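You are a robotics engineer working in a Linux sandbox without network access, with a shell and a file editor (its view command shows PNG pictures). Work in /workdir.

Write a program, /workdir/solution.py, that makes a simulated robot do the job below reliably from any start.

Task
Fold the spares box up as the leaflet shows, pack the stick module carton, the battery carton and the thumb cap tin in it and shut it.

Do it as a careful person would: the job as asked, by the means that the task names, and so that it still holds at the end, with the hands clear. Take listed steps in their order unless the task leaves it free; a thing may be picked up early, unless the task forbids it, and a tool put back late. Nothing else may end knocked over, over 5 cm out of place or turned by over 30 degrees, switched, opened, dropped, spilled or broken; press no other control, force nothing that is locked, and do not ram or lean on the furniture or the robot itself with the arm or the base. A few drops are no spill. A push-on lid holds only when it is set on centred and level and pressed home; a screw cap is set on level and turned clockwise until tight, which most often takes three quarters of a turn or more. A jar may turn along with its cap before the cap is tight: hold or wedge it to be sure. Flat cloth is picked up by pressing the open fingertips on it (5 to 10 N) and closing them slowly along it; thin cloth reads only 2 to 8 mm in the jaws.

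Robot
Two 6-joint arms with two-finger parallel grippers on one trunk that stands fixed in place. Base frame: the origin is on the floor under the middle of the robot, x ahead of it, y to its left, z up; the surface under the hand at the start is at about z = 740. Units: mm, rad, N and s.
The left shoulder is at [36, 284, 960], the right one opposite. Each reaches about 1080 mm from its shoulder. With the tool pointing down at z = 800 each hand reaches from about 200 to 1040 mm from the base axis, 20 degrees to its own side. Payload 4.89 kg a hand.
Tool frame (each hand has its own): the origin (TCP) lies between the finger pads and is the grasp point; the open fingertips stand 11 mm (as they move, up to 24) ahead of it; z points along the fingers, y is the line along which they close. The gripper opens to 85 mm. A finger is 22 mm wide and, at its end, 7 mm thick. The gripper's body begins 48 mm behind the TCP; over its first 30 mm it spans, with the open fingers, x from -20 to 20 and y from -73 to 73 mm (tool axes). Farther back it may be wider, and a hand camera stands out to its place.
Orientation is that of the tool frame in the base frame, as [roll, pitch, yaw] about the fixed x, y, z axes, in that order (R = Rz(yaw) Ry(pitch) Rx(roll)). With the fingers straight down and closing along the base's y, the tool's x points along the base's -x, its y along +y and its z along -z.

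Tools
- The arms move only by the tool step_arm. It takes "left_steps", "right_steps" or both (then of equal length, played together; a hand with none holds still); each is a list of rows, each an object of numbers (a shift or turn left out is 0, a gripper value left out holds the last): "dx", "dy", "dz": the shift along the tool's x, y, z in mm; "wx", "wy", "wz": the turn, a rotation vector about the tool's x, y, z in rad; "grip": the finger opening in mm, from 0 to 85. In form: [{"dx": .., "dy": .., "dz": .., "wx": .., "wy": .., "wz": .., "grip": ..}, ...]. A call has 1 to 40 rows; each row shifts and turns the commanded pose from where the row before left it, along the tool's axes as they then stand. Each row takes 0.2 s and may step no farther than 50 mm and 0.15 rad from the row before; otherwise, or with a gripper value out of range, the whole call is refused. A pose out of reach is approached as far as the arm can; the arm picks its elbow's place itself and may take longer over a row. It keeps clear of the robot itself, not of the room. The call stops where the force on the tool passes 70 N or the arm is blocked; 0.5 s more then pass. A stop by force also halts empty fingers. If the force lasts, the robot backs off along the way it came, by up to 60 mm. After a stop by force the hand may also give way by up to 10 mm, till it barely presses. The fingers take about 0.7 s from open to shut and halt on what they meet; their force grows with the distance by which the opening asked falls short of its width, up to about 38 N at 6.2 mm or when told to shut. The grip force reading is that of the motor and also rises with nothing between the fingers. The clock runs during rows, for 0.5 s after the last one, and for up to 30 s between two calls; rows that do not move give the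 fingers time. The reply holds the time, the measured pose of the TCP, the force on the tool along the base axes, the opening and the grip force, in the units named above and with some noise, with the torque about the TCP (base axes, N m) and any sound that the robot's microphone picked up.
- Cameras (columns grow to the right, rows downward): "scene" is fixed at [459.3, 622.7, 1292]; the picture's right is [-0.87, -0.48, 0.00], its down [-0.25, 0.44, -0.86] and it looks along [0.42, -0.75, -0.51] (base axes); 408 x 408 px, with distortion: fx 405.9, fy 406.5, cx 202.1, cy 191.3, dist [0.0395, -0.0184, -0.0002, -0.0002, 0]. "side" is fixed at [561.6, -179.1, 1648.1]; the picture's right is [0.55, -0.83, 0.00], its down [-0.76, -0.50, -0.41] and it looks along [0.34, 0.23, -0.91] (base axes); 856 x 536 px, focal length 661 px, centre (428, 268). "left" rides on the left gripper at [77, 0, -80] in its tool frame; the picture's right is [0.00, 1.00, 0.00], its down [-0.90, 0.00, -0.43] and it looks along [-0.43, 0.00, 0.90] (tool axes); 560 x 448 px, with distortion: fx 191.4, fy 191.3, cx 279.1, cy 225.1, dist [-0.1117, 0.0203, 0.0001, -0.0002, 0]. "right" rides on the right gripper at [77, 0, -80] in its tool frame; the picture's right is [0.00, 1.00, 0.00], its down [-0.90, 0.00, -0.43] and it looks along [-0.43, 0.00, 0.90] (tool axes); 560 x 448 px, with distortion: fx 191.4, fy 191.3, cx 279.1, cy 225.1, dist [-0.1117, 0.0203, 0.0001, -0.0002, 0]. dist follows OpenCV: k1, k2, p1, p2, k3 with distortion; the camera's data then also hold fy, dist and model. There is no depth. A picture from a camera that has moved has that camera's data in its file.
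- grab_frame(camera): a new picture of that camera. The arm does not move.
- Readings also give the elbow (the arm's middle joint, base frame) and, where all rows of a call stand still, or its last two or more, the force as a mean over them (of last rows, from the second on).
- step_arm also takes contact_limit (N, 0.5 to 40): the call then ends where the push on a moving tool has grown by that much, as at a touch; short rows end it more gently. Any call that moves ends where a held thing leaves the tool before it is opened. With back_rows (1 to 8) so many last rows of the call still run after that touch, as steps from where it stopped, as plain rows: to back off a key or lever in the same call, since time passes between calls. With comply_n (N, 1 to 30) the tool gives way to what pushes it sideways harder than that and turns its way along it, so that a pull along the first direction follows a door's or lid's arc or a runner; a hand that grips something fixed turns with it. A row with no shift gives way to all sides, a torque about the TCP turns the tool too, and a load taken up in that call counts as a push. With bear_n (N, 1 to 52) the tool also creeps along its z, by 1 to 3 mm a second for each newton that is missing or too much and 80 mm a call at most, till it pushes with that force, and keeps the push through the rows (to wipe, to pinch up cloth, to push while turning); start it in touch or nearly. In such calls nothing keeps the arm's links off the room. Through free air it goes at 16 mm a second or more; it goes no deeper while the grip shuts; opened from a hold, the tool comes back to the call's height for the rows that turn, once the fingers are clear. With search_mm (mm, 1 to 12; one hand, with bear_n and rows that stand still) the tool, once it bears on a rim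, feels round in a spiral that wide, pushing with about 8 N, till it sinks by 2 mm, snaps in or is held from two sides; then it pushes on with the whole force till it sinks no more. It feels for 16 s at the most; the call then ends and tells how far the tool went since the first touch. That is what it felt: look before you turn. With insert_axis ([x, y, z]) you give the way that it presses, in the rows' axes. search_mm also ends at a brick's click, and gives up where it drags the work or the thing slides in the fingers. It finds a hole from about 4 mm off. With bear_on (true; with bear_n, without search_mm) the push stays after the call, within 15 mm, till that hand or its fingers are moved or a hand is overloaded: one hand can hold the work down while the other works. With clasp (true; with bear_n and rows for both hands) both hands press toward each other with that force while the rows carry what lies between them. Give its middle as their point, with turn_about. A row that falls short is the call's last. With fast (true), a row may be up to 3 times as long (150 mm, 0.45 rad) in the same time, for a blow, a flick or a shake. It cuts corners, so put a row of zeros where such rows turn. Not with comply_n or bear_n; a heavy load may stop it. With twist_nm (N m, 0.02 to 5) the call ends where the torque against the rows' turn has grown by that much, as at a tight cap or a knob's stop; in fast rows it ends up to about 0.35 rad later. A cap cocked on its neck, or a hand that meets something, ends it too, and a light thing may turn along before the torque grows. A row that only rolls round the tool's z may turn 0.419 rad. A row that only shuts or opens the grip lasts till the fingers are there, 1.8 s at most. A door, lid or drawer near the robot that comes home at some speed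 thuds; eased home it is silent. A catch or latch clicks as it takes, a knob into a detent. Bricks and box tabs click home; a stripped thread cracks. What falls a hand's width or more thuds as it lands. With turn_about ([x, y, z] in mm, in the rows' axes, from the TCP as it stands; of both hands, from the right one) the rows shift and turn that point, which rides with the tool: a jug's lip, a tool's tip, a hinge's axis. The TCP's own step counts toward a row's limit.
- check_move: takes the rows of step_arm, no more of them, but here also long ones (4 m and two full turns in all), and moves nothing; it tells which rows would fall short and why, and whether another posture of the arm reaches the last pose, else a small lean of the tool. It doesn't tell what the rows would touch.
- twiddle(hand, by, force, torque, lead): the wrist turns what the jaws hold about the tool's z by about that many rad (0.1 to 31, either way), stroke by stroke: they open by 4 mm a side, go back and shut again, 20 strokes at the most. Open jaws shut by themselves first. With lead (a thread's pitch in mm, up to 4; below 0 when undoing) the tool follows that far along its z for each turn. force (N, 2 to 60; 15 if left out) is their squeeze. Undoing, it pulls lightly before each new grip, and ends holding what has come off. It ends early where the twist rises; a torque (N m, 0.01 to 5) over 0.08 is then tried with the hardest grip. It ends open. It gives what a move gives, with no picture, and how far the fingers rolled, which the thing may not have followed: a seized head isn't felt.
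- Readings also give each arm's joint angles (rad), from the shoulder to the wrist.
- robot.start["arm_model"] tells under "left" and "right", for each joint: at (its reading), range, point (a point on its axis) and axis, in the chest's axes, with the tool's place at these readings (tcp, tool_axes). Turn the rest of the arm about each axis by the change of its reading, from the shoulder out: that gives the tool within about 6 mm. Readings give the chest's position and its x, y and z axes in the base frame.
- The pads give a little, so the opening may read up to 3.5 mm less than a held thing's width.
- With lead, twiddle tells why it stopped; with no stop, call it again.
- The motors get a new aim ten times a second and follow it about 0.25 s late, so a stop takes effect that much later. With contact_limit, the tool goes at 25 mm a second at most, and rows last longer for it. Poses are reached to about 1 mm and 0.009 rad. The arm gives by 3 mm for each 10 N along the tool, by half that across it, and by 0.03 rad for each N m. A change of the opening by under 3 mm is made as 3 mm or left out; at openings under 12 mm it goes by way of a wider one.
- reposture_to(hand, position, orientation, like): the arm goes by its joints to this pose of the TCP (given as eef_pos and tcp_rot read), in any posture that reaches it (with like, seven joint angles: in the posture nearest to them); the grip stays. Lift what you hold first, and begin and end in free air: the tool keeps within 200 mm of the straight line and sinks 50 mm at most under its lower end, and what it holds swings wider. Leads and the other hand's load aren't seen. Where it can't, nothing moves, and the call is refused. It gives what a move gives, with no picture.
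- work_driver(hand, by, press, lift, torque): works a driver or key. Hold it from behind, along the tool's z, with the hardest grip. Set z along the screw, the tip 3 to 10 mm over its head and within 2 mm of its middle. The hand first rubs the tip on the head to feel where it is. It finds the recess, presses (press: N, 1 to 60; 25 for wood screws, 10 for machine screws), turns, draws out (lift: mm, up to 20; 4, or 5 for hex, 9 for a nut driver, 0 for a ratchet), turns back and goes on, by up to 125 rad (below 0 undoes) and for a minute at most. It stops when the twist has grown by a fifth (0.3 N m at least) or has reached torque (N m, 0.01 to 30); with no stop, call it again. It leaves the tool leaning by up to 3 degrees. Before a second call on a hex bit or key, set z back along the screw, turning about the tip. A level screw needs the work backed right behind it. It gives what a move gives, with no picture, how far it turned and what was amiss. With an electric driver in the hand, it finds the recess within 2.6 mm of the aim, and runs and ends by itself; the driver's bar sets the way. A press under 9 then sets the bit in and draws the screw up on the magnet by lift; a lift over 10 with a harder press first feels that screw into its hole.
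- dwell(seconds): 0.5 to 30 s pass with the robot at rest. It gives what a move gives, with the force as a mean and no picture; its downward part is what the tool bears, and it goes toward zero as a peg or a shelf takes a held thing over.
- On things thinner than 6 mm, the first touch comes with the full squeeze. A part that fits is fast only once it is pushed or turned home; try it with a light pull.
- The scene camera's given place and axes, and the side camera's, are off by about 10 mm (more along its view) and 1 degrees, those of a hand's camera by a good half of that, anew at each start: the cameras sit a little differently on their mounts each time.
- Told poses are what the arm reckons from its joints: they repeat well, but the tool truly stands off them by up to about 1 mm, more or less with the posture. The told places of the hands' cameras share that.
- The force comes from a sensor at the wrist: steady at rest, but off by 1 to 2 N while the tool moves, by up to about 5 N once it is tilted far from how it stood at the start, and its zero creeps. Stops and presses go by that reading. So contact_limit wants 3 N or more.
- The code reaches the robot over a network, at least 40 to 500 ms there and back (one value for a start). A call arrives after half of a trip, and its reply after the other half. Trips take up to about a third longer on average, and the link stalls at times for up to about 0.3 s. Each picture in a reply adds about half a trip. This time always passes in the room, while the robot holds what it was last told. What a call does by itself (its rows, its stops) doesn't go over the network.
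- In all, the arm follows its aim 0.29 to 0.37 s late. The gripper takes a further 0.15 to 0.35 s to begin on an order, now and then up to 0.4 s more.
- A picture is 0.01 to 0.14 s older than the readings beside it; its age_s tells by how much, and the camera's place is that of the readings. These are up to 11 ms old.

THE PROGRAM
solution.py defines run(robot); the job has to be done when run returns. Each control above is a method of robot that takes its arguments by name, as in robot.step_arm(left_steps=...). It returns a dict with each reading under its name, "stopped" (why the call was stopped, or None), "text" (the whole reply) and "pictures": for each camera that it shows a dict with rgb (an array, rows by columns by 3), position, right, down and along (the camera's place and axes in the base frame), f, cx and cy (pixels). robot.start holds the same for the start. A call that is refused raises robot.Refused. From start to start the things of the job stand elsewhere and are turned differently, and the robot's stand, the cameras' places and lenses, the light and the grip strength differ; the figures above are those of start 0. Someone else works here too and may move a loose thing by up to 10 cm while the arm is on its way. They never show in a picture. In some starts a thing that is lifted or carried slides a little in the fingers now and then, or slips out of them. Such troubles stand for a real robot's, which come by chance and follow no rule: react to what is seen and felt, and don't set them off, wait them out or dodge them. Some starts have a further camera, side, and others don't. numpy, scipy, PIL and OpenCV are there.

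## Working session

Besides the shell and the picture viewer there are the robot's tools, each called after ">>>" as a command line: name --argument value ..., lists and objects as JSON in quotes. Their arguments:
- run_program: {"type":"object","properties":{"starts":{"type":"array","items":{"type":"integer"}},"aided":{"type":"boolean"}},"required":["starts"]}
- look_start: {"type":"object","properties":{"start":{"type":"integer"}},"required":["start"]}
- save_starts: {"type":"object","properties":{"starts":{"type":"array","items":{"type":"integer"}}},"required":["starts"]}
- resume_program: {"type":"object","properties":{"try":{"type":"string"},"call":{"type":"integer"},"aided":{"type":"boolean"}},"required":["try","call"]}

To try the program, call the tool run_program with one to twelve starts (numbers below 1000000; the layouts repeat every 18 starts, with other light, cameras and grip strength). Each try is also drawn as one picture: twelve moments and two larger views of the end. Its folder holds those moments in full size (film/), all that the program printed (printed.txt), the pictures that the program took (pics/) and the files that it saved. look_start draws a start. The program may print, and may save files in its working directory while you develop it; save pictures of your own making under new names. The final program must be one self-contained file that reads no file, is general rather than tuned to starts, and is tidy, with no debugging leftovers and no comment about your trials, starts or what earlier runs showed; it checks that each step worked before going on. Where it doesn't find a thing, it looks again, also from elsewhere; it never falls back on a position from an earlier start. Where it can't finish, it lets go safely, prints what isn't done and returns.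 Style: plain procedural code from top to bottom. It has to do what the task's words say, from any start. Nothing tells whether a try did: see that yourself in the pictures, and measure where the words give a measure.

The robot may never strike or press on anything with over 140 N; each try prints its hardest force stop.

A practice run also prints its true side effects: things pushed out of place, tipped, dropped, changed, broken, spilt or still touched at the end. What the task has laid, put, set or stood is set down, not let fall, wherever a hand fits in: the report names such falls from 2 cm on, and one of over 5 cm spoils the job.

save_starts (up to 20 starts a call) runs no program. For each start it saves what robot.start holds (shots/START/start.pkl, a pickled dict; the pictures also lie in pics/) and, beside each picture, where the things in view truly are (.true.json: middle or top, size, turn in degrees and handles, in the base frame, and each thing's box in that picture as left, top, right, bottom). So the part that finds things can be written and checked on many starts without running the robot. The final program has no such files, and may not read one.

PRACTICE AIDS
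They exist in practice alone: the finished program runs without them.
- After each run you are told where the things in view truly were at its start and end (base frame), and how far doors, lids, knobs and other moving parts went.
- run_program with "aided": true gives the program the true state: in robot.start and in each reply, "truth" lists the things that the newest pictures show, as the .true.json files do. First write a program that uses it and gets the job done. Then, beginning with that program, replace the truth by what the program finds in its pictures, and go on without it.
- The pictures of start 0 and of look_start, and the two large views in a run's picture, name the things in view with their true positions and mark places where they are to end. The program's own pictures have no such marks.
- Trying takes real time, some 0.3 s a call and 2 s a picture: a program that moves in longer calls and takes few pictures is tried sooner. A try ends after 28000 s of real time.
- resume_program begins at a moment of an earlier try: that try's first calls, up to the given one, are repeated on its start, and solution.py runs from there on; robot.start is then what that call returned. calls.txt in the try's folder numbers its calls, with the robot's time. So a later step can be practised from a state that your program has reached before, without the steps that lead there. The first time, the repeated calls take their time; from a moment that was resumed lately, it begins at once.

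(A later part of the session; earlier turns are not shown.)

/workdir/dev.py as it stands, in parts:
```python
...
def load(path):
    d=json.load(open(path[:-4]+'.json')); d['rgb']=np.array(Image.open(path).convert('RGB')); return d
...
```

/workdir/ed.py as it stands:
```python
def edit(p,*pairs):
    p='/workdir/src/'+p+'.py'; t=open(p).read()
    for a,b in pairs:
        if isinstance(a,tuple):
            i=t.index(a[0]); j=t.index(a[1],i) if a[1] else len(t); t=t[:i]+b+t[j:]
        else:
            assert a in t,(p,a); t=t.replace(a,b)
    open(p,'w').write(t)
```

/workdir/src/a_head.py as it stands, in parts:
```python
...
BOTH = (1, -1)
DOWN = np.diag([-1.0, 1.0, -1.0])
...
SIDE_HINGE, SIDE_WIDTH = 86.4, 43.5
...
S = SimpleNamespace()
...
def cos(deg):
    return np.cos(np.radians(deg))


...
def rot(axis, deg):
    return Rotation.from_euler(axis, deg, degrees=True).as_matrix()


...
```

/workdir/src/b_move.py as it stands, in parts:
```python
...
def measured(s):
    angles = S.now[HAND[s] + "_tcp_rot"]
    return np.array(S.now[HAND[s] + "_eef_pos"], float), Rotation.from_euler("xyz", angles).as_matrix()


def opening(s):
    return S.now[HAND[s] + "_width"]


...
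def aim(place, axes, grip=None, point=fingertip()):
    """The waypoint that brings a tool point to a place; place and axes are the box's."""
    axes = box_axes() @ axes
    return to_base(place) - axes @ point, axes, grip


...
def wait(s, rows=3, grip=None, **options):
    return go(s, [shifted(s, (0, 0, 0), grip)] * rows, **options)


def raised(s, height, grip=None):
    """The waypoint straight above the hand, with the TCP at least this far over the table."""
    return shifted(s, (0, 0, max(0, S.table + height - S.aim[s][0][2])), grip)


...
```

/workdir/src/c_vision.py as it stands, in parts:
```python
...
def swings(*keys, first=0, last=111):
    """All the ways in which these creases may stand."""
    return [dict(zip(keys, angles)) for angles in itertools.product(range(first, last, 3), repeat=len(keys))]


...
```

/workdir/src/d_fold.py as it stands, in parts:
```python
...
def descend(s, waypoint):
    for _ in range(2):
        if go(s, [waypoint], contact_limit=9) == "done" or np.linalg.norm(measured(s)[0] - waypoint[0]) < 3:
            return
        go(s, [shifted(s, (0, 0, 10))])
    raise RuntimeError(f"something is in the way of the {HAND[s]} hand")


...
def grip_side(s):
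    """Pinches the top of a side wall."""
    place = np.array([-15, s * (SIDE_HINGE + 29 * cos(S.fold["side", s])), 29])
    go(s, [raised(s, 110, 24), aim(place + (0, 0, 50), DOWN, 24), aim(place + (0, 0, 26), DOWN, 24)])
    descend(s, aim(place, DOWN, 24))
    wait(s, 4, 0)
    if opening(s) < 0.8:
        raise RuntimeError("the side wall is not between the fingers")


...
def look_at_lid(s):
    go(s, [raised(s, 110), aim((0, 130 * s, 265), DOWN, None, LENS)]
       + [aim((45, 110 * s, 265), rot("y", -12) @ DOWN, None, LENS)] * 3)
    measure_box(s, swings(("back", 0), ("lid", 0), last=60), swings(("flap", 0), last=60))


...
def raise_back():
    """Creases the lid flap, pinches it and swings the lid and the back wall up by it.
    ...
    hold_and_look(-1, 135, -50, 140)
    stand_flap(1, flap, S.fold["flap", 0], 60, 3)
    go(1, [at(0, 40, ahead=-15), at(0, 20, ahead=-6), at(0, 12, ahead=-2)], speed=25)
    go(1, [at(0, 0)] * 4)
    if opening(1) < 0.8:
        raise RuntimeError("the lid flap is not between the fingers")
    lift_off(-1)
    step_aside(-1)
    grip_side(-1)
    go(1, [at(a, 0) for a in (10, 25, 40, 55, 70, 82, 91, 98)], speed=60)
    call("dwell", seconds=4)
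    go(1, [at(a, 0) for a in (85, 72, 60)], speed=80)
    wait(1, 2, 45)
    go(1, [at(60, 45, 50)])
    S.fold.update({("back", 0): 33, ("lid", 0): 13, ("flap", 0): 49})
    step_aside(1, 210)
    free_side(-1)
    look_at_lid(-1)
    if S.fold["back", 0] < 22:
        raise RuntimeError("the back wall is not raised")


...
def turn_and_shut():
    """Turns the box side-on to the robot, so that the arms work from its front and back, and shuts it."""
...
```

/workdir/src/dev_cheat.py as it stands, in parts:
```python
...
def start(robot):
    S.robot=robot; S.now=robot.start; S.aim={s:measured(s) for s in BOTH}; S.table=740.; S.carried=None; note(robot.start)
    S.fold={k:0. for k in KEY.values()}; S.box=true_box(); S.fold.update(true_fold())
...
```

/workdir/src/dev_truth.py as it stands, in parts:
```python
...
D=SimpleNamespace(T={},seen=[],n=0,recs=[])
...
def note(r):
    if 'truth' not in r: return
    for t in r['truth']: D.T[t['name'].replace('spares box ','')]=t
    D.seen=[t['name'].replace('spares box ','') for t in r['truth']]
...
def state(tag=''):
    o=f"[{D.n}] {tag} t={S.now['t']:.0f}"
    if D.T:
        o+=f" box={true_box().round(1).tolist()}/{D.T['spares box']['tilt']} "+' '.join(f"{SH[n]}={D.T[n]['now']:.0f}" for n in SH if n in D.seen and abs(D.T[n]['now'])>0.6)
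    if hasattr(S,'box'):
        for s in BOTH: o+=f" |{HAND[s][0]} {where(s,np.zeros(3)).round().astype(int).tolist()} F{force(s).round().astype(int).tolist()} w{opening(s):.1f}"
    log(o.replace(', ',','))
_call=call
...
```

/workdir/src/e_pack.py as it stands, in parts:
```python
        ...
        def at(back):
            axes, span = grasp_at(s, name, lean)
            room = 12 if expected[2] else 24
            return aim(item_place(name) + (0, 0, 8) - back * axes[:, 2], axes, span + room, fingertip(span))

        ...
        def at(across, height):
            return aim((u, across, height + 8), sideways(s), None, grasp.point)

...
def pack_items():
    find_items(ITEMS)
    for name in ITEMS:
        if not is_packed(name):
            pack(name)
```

>>> run_program --starts '[5,9,10,11,12,13]' --aided true

```text
start 5: the program ran to its end; ended at 1060 s after 437 calls; force stops 0; side effects: none; picture: runs/060_start5/film.png
truly, at the start (base frame, mm): spares box middle [783.0, 36.0, 741.0], turned -120.0 degrees; stick module carton middle [868.0, 209.0, 750.0], turned -69.0 degrees; spares box inside top [785.0, 35.0, 743.0], turned -120.0 degrees; battery carton middle [941.0, 177.0, 749.0], turned -69.0 degrees; thumb cap tin middle [930.0, -170.0, 750.0], turned -90.0 degrees; spares box right side middle [730.0, -58.0, 741.0], turned to 0.0 degrees (shut 90.0, open 0.0); spares box right front ear middle [656.0, -16.0, 741.0], turned to -0.0 degrees (shut 90.0, open 0.0); spares box right back ear middle [802.0, -99.0, 741.0], turned to 0.0 degrees (shut 90.0, open 0.0); spares box right lid wing middle [877.0, -131.0, 741.0], turned to 0.0 degrees (shut 90.0, open 0.0); spares box front wall middle [711.0, 77.0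, 741.0], turned to -0.0 degrees (shut 90.0, open 0.0); spares box wall top middle [689.0, 89.0, 741.0], turned to -0.0 degrees (shut 90.0, open 0.0); spares box inner wall middle [668.0, 101.0, 741.0], turned to 0.0 degrees (shut 90.0, open 0.0); spares box back wall middle [856.0, -6.0, 741.0], turned to -0.0 degrees (shut 90.0, open 0.0); spares box lid middle [923.0, -44.0, 741.0], turned to -0.0 degrees (shut 90.0, open 0.0); spares box left front ear middle [763.0, 172.0, 741.0], turned to -0.0 degrees (shut 90.0, open 0.0); spares box left side middle [837.0, 130.0, 741.0], turned to 0.0 degrees (shut 90.0, open 0.0)
truly, at the end (base frame, mm): spares box middle [710.0, 15.0, 741.0], turned 0.0 degrees; stick module carton middle [661.0, 22.0, 753.0], turned -90.0 degrees; spares box inside top [710.0, 16.0, 743.0], turned 0.0 degrees; battery carton middle [706.0, 23.0, 752.0], turned -89.0 degrees; thumb cap tin middle [756.0, 23.0, 753.0], turned 1.0 degrees; spares box wall top middle [710.0, -44.0, 784.0], turned to 92.5 degrees (shut 90.0, open 0.0); spares box front wall middle [710.0, -47.0, 763.0], turned to 89.3 degrees (shut 90.0, open 0.0); spares box lid flap middle [710.0, -36.0, 767.0], turned to 86.4 degrees (shut 90.0, open 0.0); spares box inner wall middle [710.0, -40.0, 763.0], turned to 86.6 degrees (shut 90.0, open 0.0); spares box left front ear middle [651.0, -44.0, 763.0], turned to 89.5 degrees (shut 90.0, open 0.0); spares box right front ear middle [770.0, -43.0, 763.0], turned to 89.5 degrees (shut 90.0, open 0.0); spares box back wall middle [709.0, 77.0, 763.0], turned to 87.0 degrees (shut 90.0, open 0.0); spares box right back ear middle [772.0, 74.0, 763.0], turned to 89.3 degrees (shut 90.0, open 0.0); spares box left back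 ear middle [647.0, 73.0, 763.0], turned to 89.3 degrees (shut 90.0, open 0.0); spares box lid middle [710.0, 22.0, 784.0], turned to 92.9 degrees (shut 90.0, open 0.0); spares box left lid wing middle [628.0, 18.0, 769.0], turned to 91.5 degrees (shut 90.0, open 0.0)
truly, parts that move: spares box right side turns from 90 (shut) to 0 (open) degrees: 0 at the start, -0.1 to 146.4 on the way, 89.9 at the end; spares box right front ear turns from 90 (shut) to 0 (open) degrees: -0 at the start, -27.9 to 153.8 on the way, 89.5 at the end; spares box right back ear turns from 90 (shut) to 0 (open) degrees: 0 at the start, -27.9 to 151.4 on the way, 89.3 at the end; spares box right lid wing turns from 90 (shut) to 0 (open) degrees: 0 at the start, 0 to 160.1 on the way, 89 at the end; spares box front wall turns from 90 (shut) to 0 (open) degrees: -0 at the start, -1.8 to 90.7 on the way, 89.3 at the end; spares box wall top turns from 90 (shut) to 0 (open) degrees: -0 at the start, -0 to 94.9 on the way, 92.5 at the end; spares box inner wall turns from 90 (shut) to 0 (open) degrees: 0 at the start, 0 to 115.3 on the way, 86.6 at the end; spares box back wall turns from 90 (shut) to 0 (open) degrees: -0 at the start, -0.4 to 90.6 on the way, 87 at the end
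The box is folded, packed and shut.

start 9: the program ran to its end; ended at 1009 s after 433 calls; force stops 0; side effects: none; picture: runs/060_start9/film.png
truly, at the start (base frame, mm): spares box middle [760.0, -23.0, 741.0], turned -85.0 degrees; stick module carton middle [811.0, 168.0, 750.0], turned -59.0 degrees; spares box inside top [761.0, -23.0, 743.0], turned -85.0 degrees; battery carton middle [1000.0, 187.0, 749.0], turned -115.0 degrees; thumb cap tin middle [866.0, -190.0, 750.0], turned -93.0 degrees; spares box right front ear middle [683.0, -137.0, 741.0], turned to -0.0 degrees (shut 90.0, open 0.0); spares box right side middle [768.0, -131.0, 741.0], turned to 0.0 degrees (shut 90.0, open 0.0); spares box inner wall middle [627.0, -33.0, 741.0], turned to 0.0 degrees (shut 90.0, open 0.0); spares box wall top middle [652.0, -31.0, 741.0], turned to -0.0 degrees (shut 90.0, open 0.0); spares box front wall middle [677.0, -29.0, 741.0], turned to -0.0 degrees (shut 90.0, open 0.0); spares box left front ear middle [666.0, 78.0, 741.0], turned to -0.0 degrees (shut 90.0, open 0.0); spares box right back ear middle [850.0, -124.0, 741.0], turned to 0.0 degrees (shut 90.0, open 0.0); blue lead middle [808.0, 414.0, 742.0]; spares box left side middle [751.0, 85.0, 741.0], turned to 0.0 degrees (shut 90.0, open 0.0)
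truly, at the end (base frame, mm): spares box middle [713.0, 14.0, 741.0], turned 0.0 degrees; stick module carton middle [665.0, 22.0, 753.0], turned -91.0 degrees; spares box inside top [713.0, 16.0, 743.0], turned 0.0 degrees; battery carton middle [711.0, 23.0, 752.0], turned -90.0 degrees; thumb cap tin middle [759.0, 21.0, 753.0], turned -3.0 degrees; spares box wall top middle [714.0, -44.0, 784.0], turned to 92.4 degrees (shut 90.0, open 0.0); spares box front wall middle [714.0, -48.0, 763.0], turned to 89.3 degrees (shut 90.0, open 0.0); spares box inner wall middle [714.0, -41.0, 763.0], turned to 86.7 degrees (shut 90.0, open 0.0); spares box lid flap middle [714.0, -36.0, 766.0], turned to 85.7 degrees (shut 90.0, open 0.0); spares box left front ear middle [654.0, -44.0, 763.0], turned to 89.5 degrees (shut 90.0, open 0.0); spares box right front ear middle [773.0, -44.0, 763.0], turned to 89.5 degrees (shut 90.0, open 0.0); spares box back wall middle [713.0, 77.0, 763.0], turned to 87.1 degrees (shut 90.0, open 0.0); spares box right back ear middle [775.0, 73.0, 763.0], turned to 89.3 degrees (shut 90.0, open 0.0); spares box left back ear middle [651.0, 72.0, 763.0], turned to 89.3 degrees (shut 90.0, open 0.0); spares box lid middle [713.0, 21.0, 784.0], turned to 93.7 degrees (shut 90.0, open 0.0); spares box left lid wing middle [632.0, 19.0, 768.0], turned to 90.8 degrees (shut 90.0, open 0.0)
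truly, parts that move: spares box right front ear turns from 90 (shut) to 0 (open) degrees: -0 at the start, -27.6 to 154.2 on the way, 89.5 at the end; spares box right side turns from 90 (shut) to 0 (open) degrees: 0 at the start, 0 to 146 on the way, 89.9 at the end; spares box inner wall turns from 90 (shut) to 0 (open) degrees: 0 at the start, -0.1 to 113.4 on the way, 86.7 at the end; spares box wall top turns from 90 (shut) to 0 (open) degrees: -0 at the start, -0.1 to 94.7 on the way, 92.4 at the end; spares box front wall turns from 90 (shut) to 0 (open) degrees: -0 at the start, -1.8 to 90.7 on the way, 89.3 at the end; spares box left front ear turns from 90 (shut) to 0 (open) degrees: -0 at the start, -27.5 to 154.1 on the way, 89.5 at the end; spares box right back ear turns from 90 (shut) to 0 (open) degrees: 0 at the start, -27.5 to 151 on the way, 89.3 at the end; spares box left side turns from 90 (shut) to 0 (open) degrees: 0 at the start, -0.1 to 146 on the way, 89.5 at the end
The box is folded, packed and shut.

start 10: the program ran to its end; ended at 1098 s after 457 calls; force stops 0; side effects: none; picture: runs/060_start10/film.png
truly, at the start (base frame, mm): spares box middle [765.0, 54.0, 741.0], turned -90.0 degrees; stick module carton middle [871.0, 221.0, 750.0], turned -94.0 degrees; spares box inside top [766.0, 54.0, 743.0], turned -90.0 degrees; battery carton middle [932.0, 238.0, 749.0], turned -82.0 degrees; thumb cap tin middle [955.0, -141.0, 750.0], turned -81.0 degrees; spares box right front ear middle [679.0, -54.0, 741.0], turned to -0.0 degrees (shut 90.0, open 0.0); spares box left front ear middle [679.0, 162.0, 741.0], turned to -0.0 degrees (shut 90.0, open 0.0); spares box inner wall middle [632.0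, 54.0, 741.0], turned to 0.0 degrees (shut 90.0, open 0.0); spares box right side middle [765.0, -54.0, 741.0], turned to 0.0 degrees (shut 90.0, open 0.0); spares box wall top middle [656.0, 54.0, 741.0], turned to -0.0 degrees (shut 90.0, open 0.0); spares box left side middle [765.0, 162.0, 741.0], turned to 0.0 degrees (shut 90.0, open 0.0); blue lead middle [808.0, 414.0, 742.0]; spares box front wall middle [681.0, 54.0, 741.0], turned to -0.0 degrees (shut 90.0, open 0.0); spares box right back ear middle [847.0, -54.0, 741.0], turned to 0.0 degrees (shut 90.0, open 0.0)
truly, at the end (base frame, mm): spares box middle [713.0, 10.0, 741.0], turned 0.0 degrees; stick module carton middle [664.0, 17.0, 753.0], turned -90.0 degrees; spares box inside top [713.0, 12.0, 743.0], turned 0.0 degrees; battery carton middle [711.0, 18.0, 752.0], turned -89.0 degrees; thumb cap tin middle [760.0, 18.0, 753.0], turned 12.0 degrees; spares box wall top middle [713.0, -49.0, 784.0], turned to 91.7 degrees (shut 90.0, open 0.0); spares box front wall middle [713.0, -52.0, 763.0], turned to 89.3 degrees (shut 90.0, open 0.0); spares box inner wall middle [713.0, -45.0, 763.0], turned to 87.4 degrees (shut 90.0, open 0.0); spares box lid flap middle [713.0, -40.0, 767.0], turned to 86.0 degrees (shut 90.0, open 0.0); spares box left front ear middle [653.0, -49.0, 763.0], turned to 89.5 degrees (shut 90.0, open 0.0); spares box right front ear middle [773.0, -48.0, 763.0], turned to 89.5 degrees (shut 90.0, open 0.0); spares box back wall middle [713.0, 73.0, 763.0], turned to 87.1 degrees (shut 90.0, open 0.0); spares box left back ear middle [651.0, 68.0, 763.0], turned to 89.3 degrees (shut 90.0, open 0.0); spares box right back ear middle [775.0, 68.0, 763.0], turned to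 89.3 degrees (shut 90.0, open 0.0); spares box lid middle [713.0, 17.0, 784.0], turned to 93.3 degrees (shut 90.0, open 0.0); spares box left lid wing middle [632.0, 14.0, 768.0], turned to 93.5 degrees (shut 90.0, open 0.0)
truly, parts that move: spares box right front ear turns from 90 (shut) to 0 (open) degrees: -0 at the start, -26.5 to 154.2 on the way, 89.5 at the end; spares box left front ear turns from 90 (shut) to 0 (open) degrees: -0 at the start, -27.9 to 153.8 on the way, 89.5 at the end; spares box inner wall turns from 90 (shut) to 0 (open) degrees: 0 at the start, 0 to 114.8 on the way, 87.4 at the end; spares box right side turns from 90 (shut) to 0 (open) degrees: 0 at the start, -0.1 to 145.6 on the way, 89.7 at the end; spares box wall top turns from 90 (shut) to 0 (open) degrees: -0 at the start, -0 to 94 on the way, 91.7 at the end; spares box left side turns from 90 (shut) to 0 (open) degrees: 0 at the start, 0 to 146.5 on the way, 89.4 at the end; spares box front wall turns from 90 (shut) to 0 (open) degrees: -0 at the start, -1.8 to 91.4 on the way, 89.3 at the end; spares box right back ear turns from 90 (shut) to 0 (open) degrees: 0 at the start, -26.5 to 151.2 on the way, 89.3 at the end
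The box is folded, packed and shut.

start 11: the program ran to its end; ended at 1005 s after 465 calls; force stops 0; side effects: none; picture: runs/060_start11/film.png
truly, at the start (base frame, mm): spares box middle [782.0, -45.0, 741.0], turned -81.0 degrees; stick module carton middle [826.0, 170.0, 750.0], turned -69.0 degrees; spares box inside top [784.0, -45.0, 743.0], turned -81.0 degrees; battery carton middle [1000.0, 131.0, 749.0], turned -81.0 degrees; thumb cap tin middle [938.0, -192.0, 750.0], turned -94.0 degrees; spares box right front ear middle [714.0, -164.0, 741.0], turned to -0.0 degrees (shut 90.0, open 0.0); spares box right side middle [799.0, -152.0, 741.0], turned to 0.0 degrees (shut 90.0, open 0.0); spares box inner wall middle [651.0, -65.0, 741.0], turned to 0.0 degrees (shut 90.0, open 0.0); spares box wall top middle [675.0, -61.0, 741.0], turned to -0.0 degrees (shut 90.0, open 0.0); spares box front wall middle [700.0, -57.0, 741.0], turned to -0.0 degrees (shut 90.0, open 0.0); polishing cloth middle [883.0, -466.0, 762.0], its own corners [[820.0, -409.0, 746.0], [797.0, -496.0, 743.0], [939.0, -435.0, 745.0], [926.0, -403.0, 748.0]], 26% lying open; blue lead middle [808.0, 414.0, 742.0]; spares box right back ear middle [880.0, -139.0, 741.0], turned to 0.0 degrees (shut 90.0, open 0.0); blue video plug middle [917.0, 369.0, 746.0], turned -90.0 degrees; blue video plug middle [917.0, 461.0, 746.0], turned -90.0 degrees; spares box back wall middle [865.0, -32.0, 741.0], turned to -0.0 degrees (shut 90.0, open 0.0)
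truly, at the end (base frame, mm): spares box middle [712.0, 15.0, 741.0], turned 0.0 degrees; stick module carton middle [661.0, 21.0, 753.0], turned -90.0 degrees; spares box inside top [712.0, 16.0, 743.0], turned 0.0 degrees; battery carton middle [709.0, 22.0, 752.0], turned -91.0 degrees; thumb cap tin middle [759.0, 21.0, 753.0], turned -3.0 degrees; spares box wall top middle [712.0, -44.0, 784.0], turned to 91.7 degrees (shut 90.0, open 0.0); spares box front wall middle [712.0, -47.0, 763.0], turned to 89.3 degrees (shut 90.0, open 0.0); spares box lid flap middle [712.0, -36.0, 768.0], turned to 86.8 degrees (shut 90.0, open 0.0); spares box inner wall middle [712.0, -40.0, 763.0], turned to 87.4 degrees (shut 90.0, open 0.0); spares box left front ear middle [653.0, -44.0, 763.0], turned to 89.5 degrees (shut 90.0, open 0.0); spares box right front ear middle [772.0, -44.0, 763.0], turned to 89.5 degrees (shut 90.0, open 0.0); spares box back wall middle [713.0, 77.0, 763.0], turned to 87.0 degrees (shut 90.0, open 0.0); spares box left back ear middle [650.0, 73.0, 763.0], turned to 89.3 degrees (shut 90.0, open 0.0); spares box right back ear middle [775.0, 73.0, 763.0], turned to 89.3 degrees (shut 90.0, open 0.0); spares box lid middle [712.0, 22.0, 785.0], turned to 92.5 degrees (shut 90.0, open 0.0); spares box left lid wing middle [631.0, 19.0, 769.0], turned to 91.2 degrees (shut 90.0, open 0.0)
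truly, parts that move: spares box right front ear turns from 90 (shut) to 0 (open) degrees: -0 at the start, -27.9 to 153.9 on the way, 89.5 at the end; spares box right side turns from 90 (shut) to 0 (open) degrees: 0 at the start, 0 to 146.4 on the way, 90.2 at the end; spares box inner wall turns from 90 (shut) to 0 (open) degrees: 0 at the start, 0 to 112 on the way, 87.4 at the end; spares box wall top turns from 90 (shut) to 0 (open) degrees: -0 at the start, -0 to 93 on the way, 91.7 at the end; spares box front wall turns from 90 (shut) to 0 (open) degrees: -0 at the start, -1.8 to 91.4 on the way, 89.3 at the end; spares box right back ear turns from 90 (shut) to 0 (open) degrees: 0 at the start, -27.9 to 152 on the way, 89.3 at the end; spares box back wall turns from 90 (shut) to 0 (open) degrees: -0 at the start, -0.4 to 90.6 on the way, 87 at the end; spares box left side turns from 90 (shut) to 0 (open) degrees: 0 at the start, -0.1 to 145.5 on the way, 89.4 at the end
The box is folded, packed and shut.

start 12: the program ran to its end; ended at 966 s after 419 calls; force stops 0; side effects: none; picture: runs/060_start12/film.png
truly, at the start (base frame, mm): spares box middle [761.0, -21.0, 741.0], turned -69.0 degrees; stick module carton middle [781.0, 205.0, 750.0], turned -108.0 degrees; spares box inside top [762.0, -20.0, 743.0], turned -69.0 degrees; battery carton middle [962.0, 204.0, 749.0], turned -66.0 degrees; thumb cap tin middle [889.0, -180.0, 750.0], turned -58.0 degrees; blue lead middle [808.0, 414.0, 742.0]; spares box left back ear middle [799.0, 109.0, 741.0], turned to 0.0 degrees (shut 90.0, open 0.0); spares box left side middle [722.0, 80.0, 741.0], turned to 0.0 degrees (shut 90.0, open 0.0); spares box left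 lid wing middle [879.0, 129.0, 741.0], turned to 0.0 degrees (shut 90.0, open 0.0); blue video plug middle [917.0, 369.0, 746.0], turned -90.0 degrees; spares box left front ear middle [642.0, 50.0, 741.0], turned to -0.0 degrees (shut 90.0, open 0.0); spares box right front ear middle [719.0, -152.0, 741.0], turned to -0.0 degrees (shut 90.0, open 0.0); spares box inner wall middle [637.0, -68.0, 741.0], turned to 0.0 degrees (shut 90.0, open 0.0); spares box wall top middle [659.0, -59.0, 741.0], turned to -0.0 degrees (shut 90.0, open 0.0); spares box front wall middle [683.0, -51.0, 741.0], turned to -0.0 degrees (shut 90.0, open 0.0); blue video plug middle [917.0, 461.0, 746.0], turned -90.0 degrees
truly, at the end (base frame, mm): spares box middle [712.0, 10.0, 741.0], turned 0.0 degrees; stick module carton middle [664.0, 18.0, 753.0], turned -90.0 degrees; spares box inside top [712.0, 12.0, 743.0], turned 0.0 degrees; battery carton middle [712.0, 18.0, 752.0], turned -91.0 degrees; thumb cap tin middle [758.0, 17.0, 753.0], turned 33.0 degrees; spares box wall top middle [712.0, -49.0, 784.0], turned to 92.9 degrees (shut 90.0, open 0.0); spares box front wall middle [712.0, -52.0, 763.0], turned to 89.3 degrees (shut 90.0, open 0.0); spares box lid flap middle [712.0, -40.0, 768.0], turned to 86.5 degrees (shut 90.0, open 0.0); spares box inner wall middle [712.0, -45.0, 763.0], turned to 86.2 degrees (shut 90.0, open 0.0); spares box left front ear middle [653.0, -48.0, 763.0], turned to 89.5 degrees (shut 90.0, open 0.0); spares box right front ear middle [771.0, -49.0, 763.0], turned to 89.5 degrees (shut 90.0, open 0.0); spares box back wall middle [712.0, 73.0, 763.0], turned to 87.0 degrees (shut 90.0, open 0.0); spares box right back ear middle [774.0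, 68.0, 763.0], turned to 89.3 degrees (shut 90.0, open 0.0); spares box left back ear middle [650.0, 69.0, 763.0], turned to 89.3 degrees (shut 90.0, open 0.0); spares box lid middle [712.0, 17.0, 785.0], turned to 92.8 degrees (shut 90.0, open 0.0); spares box left lid wing middle [631.0, 14.0, 769.0], turned to 92.1 degrees (shut 90.0, open 0.0)
truly, parts that move: spares box left back ear turns from 90 (shut) to 0 (open) degrees: 0 at the start, -24.9 to 151.1 on the way, 89.3 at the end; spares box left side turns from 90 (shut) to 0 (open) degrees: 0 at the start, -0.1 to 145.1 on the way, 89.6 at the end; spares box left lid wing turns from 90 (shut) to 0 (open) degrees: 0 at the start, 0 to 160.9 on the way, 92.1 at the end; spares box left front ear turns from 90 (shut) to 0 (open) degrees: -0 at the start, -25 to 154.4 on the way, 89.5 at the end; spares box right front ear turns from 90 (shut) to 0 (open) degrees: -0 at the start, -27.9 to 153.7 on the way, 89.5 at the end; spares box inner wall turns from 90 (shut) to 0 (open) degrees: 0 at the start, 0 to 111.1 on the way, 86.2 at the end; spares box wall top turns from 90 (shut) to 0 (open) degrees: -0 at the start, -0 to 94.2 on the way, 92.9 at the end; spares box front wall turns from 90 (shut) to 0 (open) degrees: -0 at the start, -1.8 to 90.8 on the way, 89.3 at the end
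The box is folded, packed and shut.

start 13: the program ran to its end; ended at 938 s after 432 calls; force stops 0; side effects: none; picture: runs/060_start13/film.png
truly, at the start (base frame, mm): spares box middle [777.0, 62.0, 741.0], turned -118.0 degrees; stick module carton middle [864.0, 220.0, 750.0], turned -101.0 degrees; spares box inside top [778.0, 61.0, 743.0], turned -118.0 degrees; battery carton middle [950.0, 176.0, 749.0], turned -82.0 degrees; thumb cap tin middle [829.0, -181.0, 750.0], turned -114.0 degrees; spares box right front ear middle [651.0, 7.0, 741.0], turned to -0.0 degrees (shut 90.0, open 0.0); spares box right side middle [726.0, -33.0, 741.0], turned to 0.0 degrees (shut 90.0, open 0.0); spares box left front ear middle [752.0, 198.0, 741.0], turned to -0.0 degrees (shut 90.0, open 0.0); spares box inner wall middle [660.0, 125.0, 741.0], turned to 0.0 degrees (shut 90.0, open 0.0); spares box right back ear middle [799.0, -72.0, 741.0], turned to 0.0 degrees (shut 90.0, open 0.0); spares box wall top middle [681.0, 113.0, 741.0], turned to -0.0 degrees (shut 90.0, open 0.0); blue lead middle [808.0, 414.0, 742.0]; spares box front wall middle [703.0, 101.0, 741.0], turned to -0.0 degrees (shut 90.0, open 0.0); spares box left side middle [828.0, 158.0, 741.0], turned to 0.0 degrees (shut 90.0, open 0.0); spares box right lid wing middle [875.0, -101.0, 741.0], turned to 0.0 degrees (shut 90.0, open 0.0); spares box back wall middle [850.0, 23.0, 741.0], turned to -0.0 degrees (shut 90.0, open 0.0)
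truly, at the end (base frame, mm): spares box middle [712.0, 9.0, 741.0], turned 0.0 degrees; stick module carton middle [666.0, 15.0, 753.0], turned -91.0 degrees; spares box inside top [712.0, 11.0, 743.0], turned 0.0 degrees; battery carton middle [710.0, 16.0, 752.0], turned -91.0 degrees; thumb cap tin middle [759.0, 16.0, 753.0], turned -24.0 degrees; spares box wall top middle [712.0, -49.0, 784.0], turned to 93.1 degrees (shut 90.0, open 0.0); spares box front wall middle [712.0, -53.0, 763.0], turned to 89.3 degrees (shut 90.0, open 0.0); spares box inner wall middle [712.0, -45.0, 763.0], turned to 86.0 degrees (shut 90.0, open 0.0); spares box lid flap middle [712.0, -41.0, 767.0], turned to 86.3 degrees (shut 90.0, open 0.0); spares box left front ear middle [652.0, -49.0, 763.0], turned to 89.5 degrees (shut 90.0, open 0.0); spares box right front ear middle [771.0, -49.0, 763.0], turned to 89.5 degrees (shut 90.0, open 0.0); spares box back wall middle [712.0, 72.0, 763.0], turned to 87.0 degrees (shut 90.0, open 0.0); spares box left back ear middle [650.0, 68.0, 763.0], turned to 89.3 degrees (shut 90.0, open 0.0); spares box right back ear middle [774.0, 68.0, 763.0], turned to 89.3 degrees (shut 90.0, open 0.0); spares box lid middle [712.0, 16.0, 784.0], turned to 93.1 degrees (shut 90.0, open 0.0); spares box left lid wing middle [630.0, 14.0, 769.0], turned to 91.0 degrees (shut 90.0, open 0.0)
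truly, parts that move: spares box right front ear turns from 90 (shut) to 0 (open) degrees: -0 at the start, -27.4 to 155.1 on the way, 89.5 at the end; spares box right side turns from 90 (shut) to 0 (open) degrees: 0 at the start, -0.1 to 145.9 on the way, 90.1 at the end; spares box left front ear turns from 90 (shut) to 0 (open) degrees: -0 at the start, -27.1 to 153.6 on the way, 89.5 at the end; spares box inner wall turns from 90 (shut) to 0 (open) degrees: 0 at the start, 0 to 111.6 on the way, 86 at the end; spares box right back ear turns from 90 (shut) to 0 (open) degrees: 0 at the start, -27.4 to 150.4 on the way, 89.3 at the end; spares box wall top turns from 90 (shut) to 0 (open) degrees: -0 at the start, -0 to 94.7 on the way, 93.1 at the end; spares box front wall turns from 90 (shut) to 0 (open) degrees: -0 at the start, -1.8 to 90.7 on the way, 89.3 at the end; spares box left side turns from 90 (shut) to 0 (open) degrees: 0 at the start, 0 to 145.8 on the way, 89.6 at the end
The box is folded, packed and shut.
```

```bash
cd /workdir; ./R 060
```

```text
--- 060_start10
[457] PRINT The box is folded, packed and shut.
[453] == shut the lid True t=1087
--- 060_start11
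[465] PRINT The box is folded, packed and shut.
[461] == shut the lid True t=995
--- 060_start12
[419] PRINT The box is folded, packed and shut.
[415] == shut the lid True t=955
--- 060_start13
[432] PRINT The box is folded, packed and shut.
[428] == shut the lid True t=928
--- 060_start5
[437] PRINT The box is folded, packed and shut.
[433] == shut the lid True t=1049
--- 060_start9
[433] PRINT The box is folded, packed and shut.
[429] == shut the lid True t=998
```

```bash
cd /workdir
cp -r src src_bak7; ls v | head -60; grep -il leaflet start0/pics/*.json shots/0/pics/* 2>/dev/null | head
```

```text
a.png
all0.png
all1.png
b.png
blank.png
leaf.png
looks1.png
m.png
m2.png
```

View /workdir/v/leaf.png

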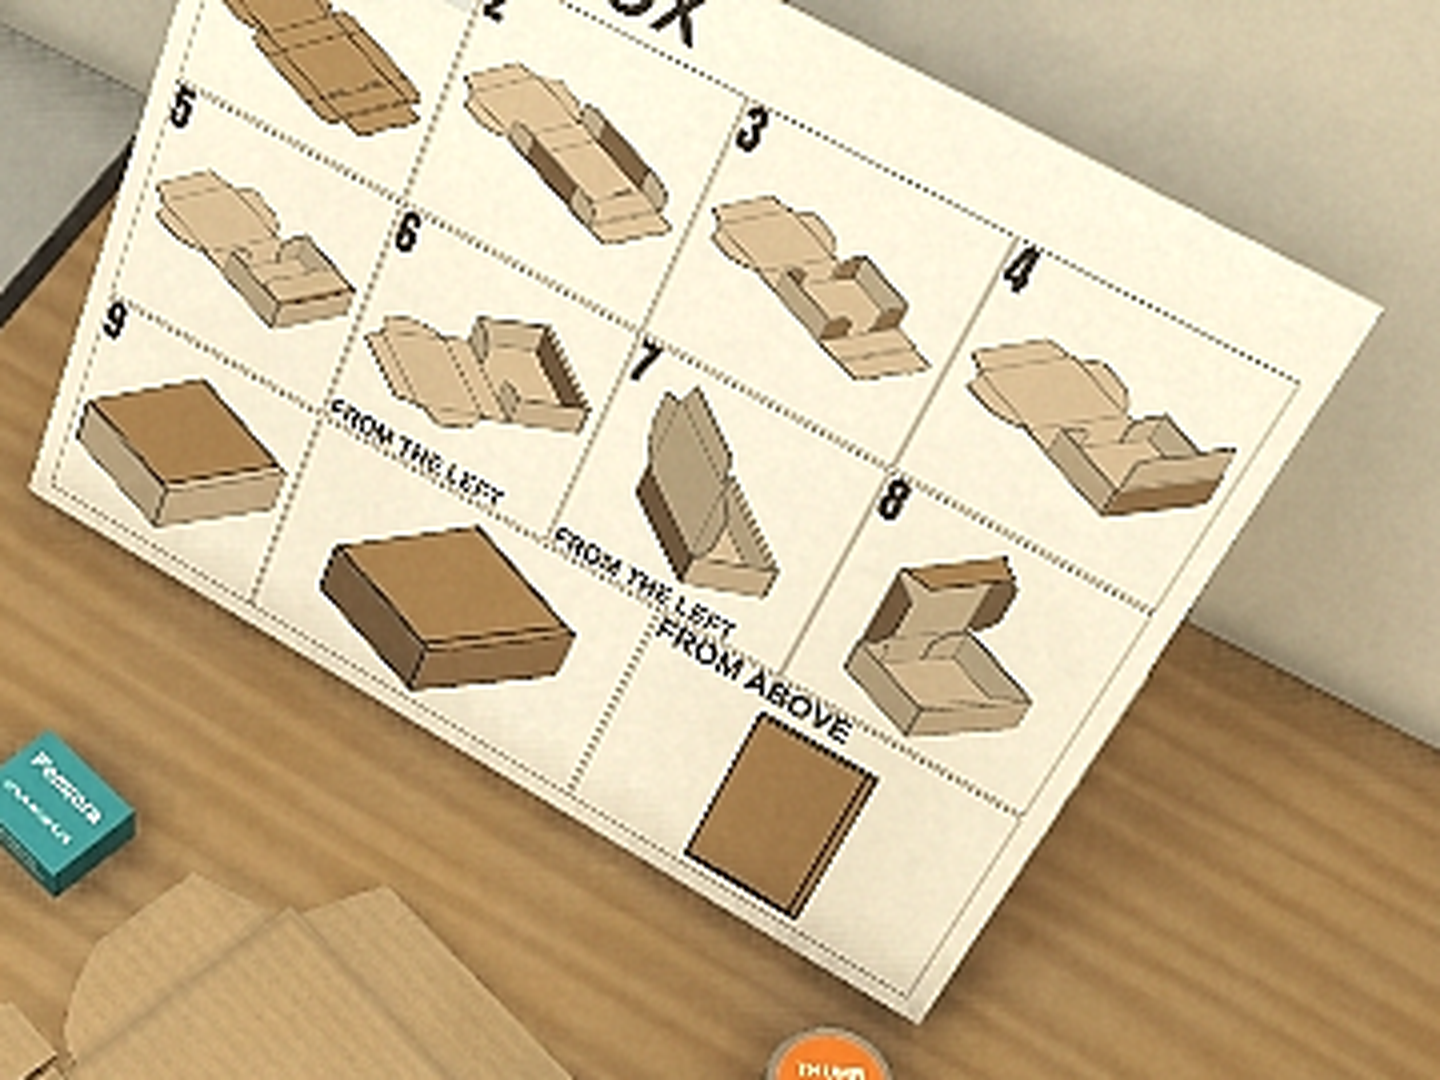

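```bash
cd /workdir; grep -E "==|grip_side" runs/060_start12/log.txt | cut -c1-200; cat > src/dev_r.py <<'EOF'

def restore(robot,path):
    vars(S).update(pickle.load(open(path,'rb'))); S.robot=robot; S.now=robot.start; note(robot.start); D.n=0
    S.aim={s:measured(s) for s in BOTH}
_go=go
def peek(tag):
    note(_call('grab_frame',camera='side' if 'side' in S.robot.start['pictures'] else 'scene')); state(tag)
def go(s,path,**k):
    if D.split and s==1 and len(path)>2 and k.get('speed') in (60,80):
        for w in path: r=_go(s,[w]*2,**k); peek('.')
        return r
    return _go(s,path,**k)
_grip_side=grip_side
def grip_side(*a):
    _grip_side(*a); D.split=False; globals()['move']=_move; D.split=True
def run(robot):
    import glob
    restore(robot,sorted(glob.glob('/workdir/runs/060_start12/S_*'))[4]); raise_back(); peek('end')
EOF
./mkd dev_r; ls runs/060_start12/S_*
```

```text
[23] == find the blank True t=80 edges 599,291
[109] == fold up the sides True t=257
[167] == fold in the ears True t=398
[219] == lock the front wall True t=530
[226] grip_side[-1] t=544 box=[687.4,20.6,-0.4]/1 Ls=90 Rs=92 Lfe=90 Rfe=90 Lbe=88 Rbe=89 fw=89 wt=93 iw=86 |l [-59,174,120] F[0,0,0] w30.4 |r [-15,-86,52] F[1,0,0] w2.9
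[285] == fold the lid's wings True t=668
[318] grip_side[-1] t=738 box=[634.7,23.1,0.1]/0 Rs=91 Rfe=90 Rbe=89 fw=89 wt=93 iw=86 Lw=93 Rw=95 tk=89 |l [218,30,43] F[1,0,1] w2.9 |r [-15,-86,53] F[1,1,2] w3.2
[328] == raise the back wall True t=764
[384] == pack the cartons and the tin True t=875
[391] grip_side[-1] t=893 box=[635.5,22.8,-0.2]/0 Rs=90 Lfe=90 Rfe=90 Lbe=88 Rbe=89 fw=89 wt=93 iw=86 bw=35 lid=10 Rw=93 |l [103,270,210] F[0,1,0] w0.0 |r [-15,-85,53] F[0,0,1] w2.9
[415] == shut the lid True t=955
runs/060_start12/S_0023.pkl
runs/060_start12/S_0109.pkl
runs/060_start12/S_0167.pkl
runs/060_start12/S_0219.pkl
runs/060_start12/S_0285.pkl
runs/060_start12/S_0328.pkl
runs/060_start12/S_0384.pkl
runs/060_start12/S_0415.pkl
```

```bash
cd /workdir; python3 - <<'EOF'
t=open('src/dev_r.py').read()
t=t.replace("    _grip_side(*a); D.split=False; globals()['move']=_move; D.split=True","    _grip_side(*a); D.arc=True").replace("if D.split and","if D.arc and").replace("_go=go\n","_go=go; D.arc=False\n")
open('src/dev_r.py','w').write(t)
EOF
./mkd dev_r
```

```text
(no output)
```

>>> resume_program --try "060_start12" --call 285 --aided true

```text
start 12: the program ran to its end; ended at 794 s after 73 calls; force stops 0; side effects: none; picture: runs/061_start12/film.png
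truly, at the start (base frame, mm): spares box middle [761.0, -21.0, 741.0], turned -69.0 degrees; stick module carton middle [781.0, 205.0, 750.0], turned -108.0 degrees; spares box inside top [762.0, -20.0, 743.0], turned -69.0 degrees; battery carton middle [962.0, 204.0, 749.0], turned -66.0 degrees; thumb cap tin middle [889.0, -180.0, 750.0], turned -58.0 degrees; blue lead middle [808.0, 414.0, 742.0]; spares box left back ear middle [799.0, 109.0, 741.0], turned to 0.0 degrees (shut 90.0, open 0.0); spares box left side middle [722.0, 80.0, 741.0], turned to 0.0 degrees (shut 90.0, open 0.0); spares box left lid wing middle [879.0, 129.0, 741.0], turned to 0.0 degrees (shut 90.0, open 0.0); blue video plug middle [917.0, 369.0, 746.0], turned -90.0 degrees; spares box left front ear middle [642.0, 50.0, 741.0], turned to -0.0 degrees (shut 90.0, open 0.0); spares box right front ear middle [719.0, -152.0, 741.0], turned to -0.0 degrees (shut 90.0, open 0.0); spares box inner wall middle [637.0, -68.0, 741.0], turned to 0.0 degrees (shut 90.0, open 0.0); spares box wall top middle [659.0, -59.0, 741.0], turned to -0.0 degrees (shut 90.0, open 0.0); spares box front wall middle [683.0, -51.0, 741.0], turned to -0.0 degrees (shut 90.0, open 0.0); blue video plug middle [917.0, 461.0, 746.0], turned -90.0 degrees
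truly, at the end (base frame, mm): spares box middle [635.0, 23.0, 741.0], turned -90.0 degrees; stick module carton middle [781.0, 205.0, 750.0], turned -108.0 degrees; spares box inside top [637.0, 23.0, 743.0], turned -90.0 degrees; battery carton middle [861.0, 213.0, 749.0], turned -67.0 degrees; thumb cap tin middle [889.0, -180.0, 750.0], turned -58.0 degrees; spares box right lid wing middle [762.0, -59.0, 820.0], turned to 91.5 degrees (shut 90.0, open 0.0); spares box lid flap middle [810.0, 22.0, 864.0], turned to 50.0 degrees (shut 90.0, open 0.0); spares box left lid wing middle [763.0, 103.0, 820.0], turned to 93.3 degrees (shut 90.0, open 0.0); spares box lid middle [772.0, 22.0, 807.0], turned to 9.6 degrees (shut 90.0, open 0.0); spares box right back ear middle [693.0, -39.0, 763.0], turned to 89.2 degrees (shut 90.0, open 0.0); spares box left back ear middle [695.0, 85.0, 763.0], turned to 87.9 degrees (shut 90.0, open 0.0); spares box left side middle [636.0, 110.0, 763.0], turned to 89.5 degrees (shut 90.0, open 0.0); spares box back wall middle [715.0, 23.0, 754.0], turned to 35.8 degrees (shut 90.0, open 0.0); spares box right side middle [635.0, -64.0, 763.0], turned to 89.9 degrees (shut 90.0, open 0.0); spares box left front ear middle [577.0, 83.0, 763.0], turned to 89.5 degrees (shut 90.0, open 0.0); spares box wall top middle [577.0, 23.0, 784.0], turned to 93.0 degrees (shut 90.0, open 0.0)
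truly, parts that move: spares box left back ear turns from 90 (shut) to 0 (open) degrees: 0 at the start, -24.9 to 151.1 on the way, 87.9 at the end; spares box left side turns from 90 (shut) to 0 (open) degrees: 0 at the start, -0.1 to 145.1 on the way, 89.5 at the end; spares box left lid wing turns from 90 (shut) to 0 (open) degrees: 0 at the start, 0 to 160.9 on the way, 93.3 at the end; spares box left front ear turns from 90 (shut) to 0 (open) degrees: -0 at the start, -25 to 154.4 on the way, 89.5 at the end; spares box right front ear turns from 90 (shut) to 0 (open) degrees: -0 at the start, -27.9 to 153.7 on the way, 89.5 at the end; spares box inner wall turns from 90 (shut) to 0 (open) degrees: 0 at the start, 0 to 111.1 on the way, 86 at the end; spares box wall top turns from 90 (shut) to 0 (open) degrees: -0 at the start, -0 to 94.2 on the way, 93 at the end; spares box front wall turns from 90 (shut) to 0 (open) degrees: -0 at the start, -1.8 to 90.8 on the way, 89.3 at the end
```

```bash
cd /workdir; sed -E 's/(Ls|Rs|[LR][fb]e|fw|wt|iw|[LR]w)=[0-9]+ //g' runs/061*/log.txt | cut -c1-170 | tail -18
```

```text
[3] see-1 ok=True c=0.45 0.4s box=[634.9,20.6,-0.5] 
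[7] items1 batt=[224,193,-69] stic=[145,187,73] thum=[253,-197,0]
[15] see1 ok=True c=0.40 0.4s box=[634.7,22.5,-0.4] 
[42] grip_side[-1] t=751 box=[634.4,22.8,0.2]/0 tk=89 |l [217,29,43] F[-1,0,2] w3.2 |r [-15,-86,53] F[1,1,1] w3.2
[43] . t=752 box=[635.3,23.1,-0.1]/0 bw=5 lid=5 tk=87 |l [210,31,67] F[-2,-2,-1] w3.2 |r [-14,-86,54] F[2,2,2] w3.2
[44] . t=755 box=[635.3,23.6,0.5]/1 bw=14 lid=12 tk=83 |l [189,33,105] F[-4,-3,-2] w3.2 |r [-14,-86,54] F[2,3,3] w3.2
[45] . t=757 box=[635.2,23.6,0.2]/1 bw=28 lid=13 tk=81 |l [160,33,135] F[-3,-3,-1] w3.2 |r [-15,-86,53] F[0,2,2] w3.2
[46] . t=759 box=[635.2,23.6,0.2]/1 bw=43 lid=13 tk=79 |l [123,33,157] F[-2,-3,-1] w3.2 |r [-15,-86,53] F[1,3,2] w3.2
[47] . t=761 box=[634.6,23.6,0.4]/1 bw=58 lid=13 tk=76 |l [81,33,169] F[-3,-3,0] w3.2 |r [-15,-86,53] F[0,2,1] w3.2
[48] . t=763 box=[634.7,23.8,0.1]/1 bw=71 lid=12 tk=75 |l [46,33,171] F[-3,-4,1] w3.2 |r [-15,-86,54] F[1,4,2] w3.2
[49] . t=765 box=[631.2,24.3,2.1]/2 bw=76 lid=12 tk=78 |l [23,34,168] F[3,-2,2] w3.2 |r [-16,-86,54] F[-6,2,2] w3.5
[50] . t=767 box=[625.0,24.0,6.5]/1 bw=74 lid=23 tk=75 |l [1,35,161] F[-1,-2,0] w3.2 |r [-15,-86,54] F[-3,0,2] w5.1
[52] . t=774 box=[633.3,23.8,1.0]/0 bw=70 lid=17 tk=74 |l [37,33,169] F[-4,-4,-1] w3.2 |r [-15,-85,54] F[1,3,2] w3.2
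[53] . t=776 box=[633.9,24.1,0.8]/0 bw=59 lid=16 tk=76 |l [75,33,169] F[-4,-4,-2] w3.2 |r [-14,-85,54] F[1,3,2] w3.2
[54] . t=778 box=[634.3,23.6,0.5]/0 bw=48 lid=13 tk=78 |l [109,33,162] F[-4,-2,-2] w3.2 |r [-14,-85,54] F[1,3,2] w3.2
[61] see-1 ok=True c=0.44 1.4s box=[636.7,24.5,-0.8] bw=36 lid=10 tk=44 !tk 44/50
[61] end t=792 box=[635.3,23.3,-0.3]/0 bw=36 lid=10 tk=50 |l [67,158,210] F[-4,-1,0] w44.8 |r [137,-111,203] F[1,1,1] w24.0
```

```bash
cd /workdir; python3 - <<'EOF'
exec(open('/workdir/ed.py').read())
edit('d_fold',(("def grip_side(","    wait(s, 4, 0)\n    if opening(s) < 0.8:\n        raise RuntimeError(\"the side"),'''def grip_side(s, lean=0):
    """Pinches the top of a side wall, with the wrist leaning toward the front."""
    place, axes = np.array([-15, s * (SIDE_HINGE + 29 * cos(S.fold["side", s])), 29]), rot("y", -lean) @ DOWN
    go(s, [raised(s, 110, 24), aim(place + (0, 0, 55), axes, 24), aim(place + (0, 0, 28), axes, 24)])
    descend(s, aim(place, axes, 24))
'''),
("    grip_side(-1)\n    go(1, [at(a, 0) for a in (10, 25, 40, 55, 70, 82, 91, 98)], speed=60)","    grip_side(-1, 30)\n    go(1, [at(a, 0) for a in (10, 25, 40, 55, 70, 82, 92, 101)], speed=60)"),
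("(85, 72, 60)], speed=80)\n    wait(1, 2, 45)\n    go(1, [at(60, 45, 50)])","(88, 76, 66)], speed=80)\n    wait(1, 2, 45)\n    go(1, [at(66, 45, 50)])"),
('("back", 0): 33, ("lid", 0): 13,','("back", 0): 45, ("lid", 0): 10,'),
('("lid", 0), last=60), swings(("flap"','("lid", 0), last=66), swings(("flap"'))
t=open('src/dev_r.py').read()
t=t.replace("raise_back(); peek('end')","raise_back(); peek('end'); D.arc=False; pack_items(); turn_and_shut()")
open('src/dev_r.py','w').write(t)
EOF
./mkd dev_r
```

```text
(no output)
```

>>> resume_program --try "060_start12" --call 285 --aided true

```text
start 12: the program ran to its end; ended at 975 s after 159 calls; force stops 0; side effects: none; picture: runs/062_start12/film.png
truly, at the start (base frame, mm): spares box middle [761.0, -21.0, 741.0], turned -69.0 degrees; stick module carton middle [781.0, 205.0, 750.0], turned -108.0 degrees; spares box inside top [762.0, -20.0, 743.0], turned -69.0 degrees; battery carton middle [962.0, 204.0, 749.0], turned -66.0 degrees; thumb cap tin middle [889.0, -180.0, 750.0], turned -58.0 degrees; blue lead middle [808.0, 414.0, 742.0]; spares box left back ear middle [799.0, 109.0, 741.0], turned to 0.0 degrees (shut 90.0, open 0.0); spares box left side middle [722.0, 80.0, 741.0], turned to 0.0 degrees (shut 90.0, open 0.0); spares box left lid wing middle [879.0, 129.0, 741.0], turned to 0.0 degrees (shut 90.0, open 0.0); blue video plug middle [917.0, 369.0, 746.0], turned -90.0 degrees; spares box left front ear middle [642.0, 50.0, 741.0], turned to -0.0 degrees (shut 90.0, open 0.0); spares box right front ear middle [719.0, -152.0, 741.0], turned to -0.0 degrees (shut 90.0, open 0.0); spares box inner wall middle [637.0, -68.0, 741.0], turned to 0.0 degrees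 (shut 90.0, open 0.0); spares box wall top middle [659.0, -59.0, 741.0], turned to -0.0 degrees (shut 90.0, open 0.0); spares box front wall middle [683.0, -51.0, 741.0], turned to -0.0 degrees (shut 90.0, open 0.0); blue video plug middle [917.0, 461.0, 746.0], turned -90.0 degrees
truly, at the end (base frame, mm): spares box middle [714.0, 10.0, 741.0], turned 0.0 degrees; stick module carton middle [664.0, 18.0, 753.0], turned -90.0 degrees; spares box inside top [714.0, 12.0, 743.0], turned 0.0 degrees; battery carton middle [712.0, 19.0, 752.0], turned -91.0 degrees; spares box wall top middle [714.0, -48.0, 784.0], turned to 92.6 degrees (shut 90.0, open 0.0); spares box lid flap middle [714.0, -40.0, 767.0], turned to 86.2 degrees (shut 90.0, open 0.0); spares box front wall middle [714.0, -51.0, 763.0], turned to 89.3 degrees (shut 90.0, open 0.0); spares box inner wall middle [714.0, -44.0, 763.0], turned to 86.4 degrees (shut 90.0, open 0.0); spares box lid middle [714.0, 18.0, 784.0], turned to 93.2 degrees (shut 90.0, open 0.0); spares box left front ear middle [654.0, -48.0, 763.0], turned to 89.5 degrees (shut 90.0, open 0.0); spares box left lid wing middle [632.0, 15.0, 768.0], turned to 92.2 degrees (shut 90.0, open 0.0); spares box right lid wing middle [795.0, 15.0, 768.0], turned to 93.3 degrees (shut 90.0, open 0.0); spares box left side middle [627.0, 11.0, 763.0], turned to 89.5 degrees (shut 90.0, open 0.0); spares box right side middle [800.0, 10.0, 763.0], turned to 89.6 degrees (shut 90.0, open 0.0); spares box back wall middle [714.0, 73.0, 763.0], turned to 87.1 degrees (shut 90.0, open 0.0); spares box left back ear middle [652.0, 69.0, 763.0], turned to 89.3 degrees (shut 90.0, open 0.0)
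truly, parts that move: spares box left back ear turns from 90 (shut) to 0 (open) degrees: 0 at the start, 0 to 90.1 on the way, 89.3 at the end; spares box left side turns from 90 (shut) to 0 (open) degrees: 0 at the start, 0 to 89.6 on the way, 89.5 at the end; spares box left lid wing turns from 90 (shut) to 0 (open) degrees: 0 at the start, 0 to 93.4 on the way, 92.2 at the end; spares box left front ear turns from 90 (shut) to 0 (open) degrees: -0 at the start, -0 to 89.8 on the way, 89.5 at the end; spares box right front ear turns from 90 (shut) to 0 (open) degrees: -0 at the start, -0 to -0 on the way, -0 at the end; spares box inner wall turns from 90 (shut) to 0 (open) degrees: 0 at the start, 0 to 86.4 on the way, 86.4 at the end; spares box wall top turns from 90 (shut) to 0 (open) degrees: -0 at the start, -0 to 93.2 on the way, 92.6 at the end; spares box front wall turns from 90 (shut) to 0 (open) degrees: -0 at the start, -0 to 89.6 on the way, 89.3 at the end
```

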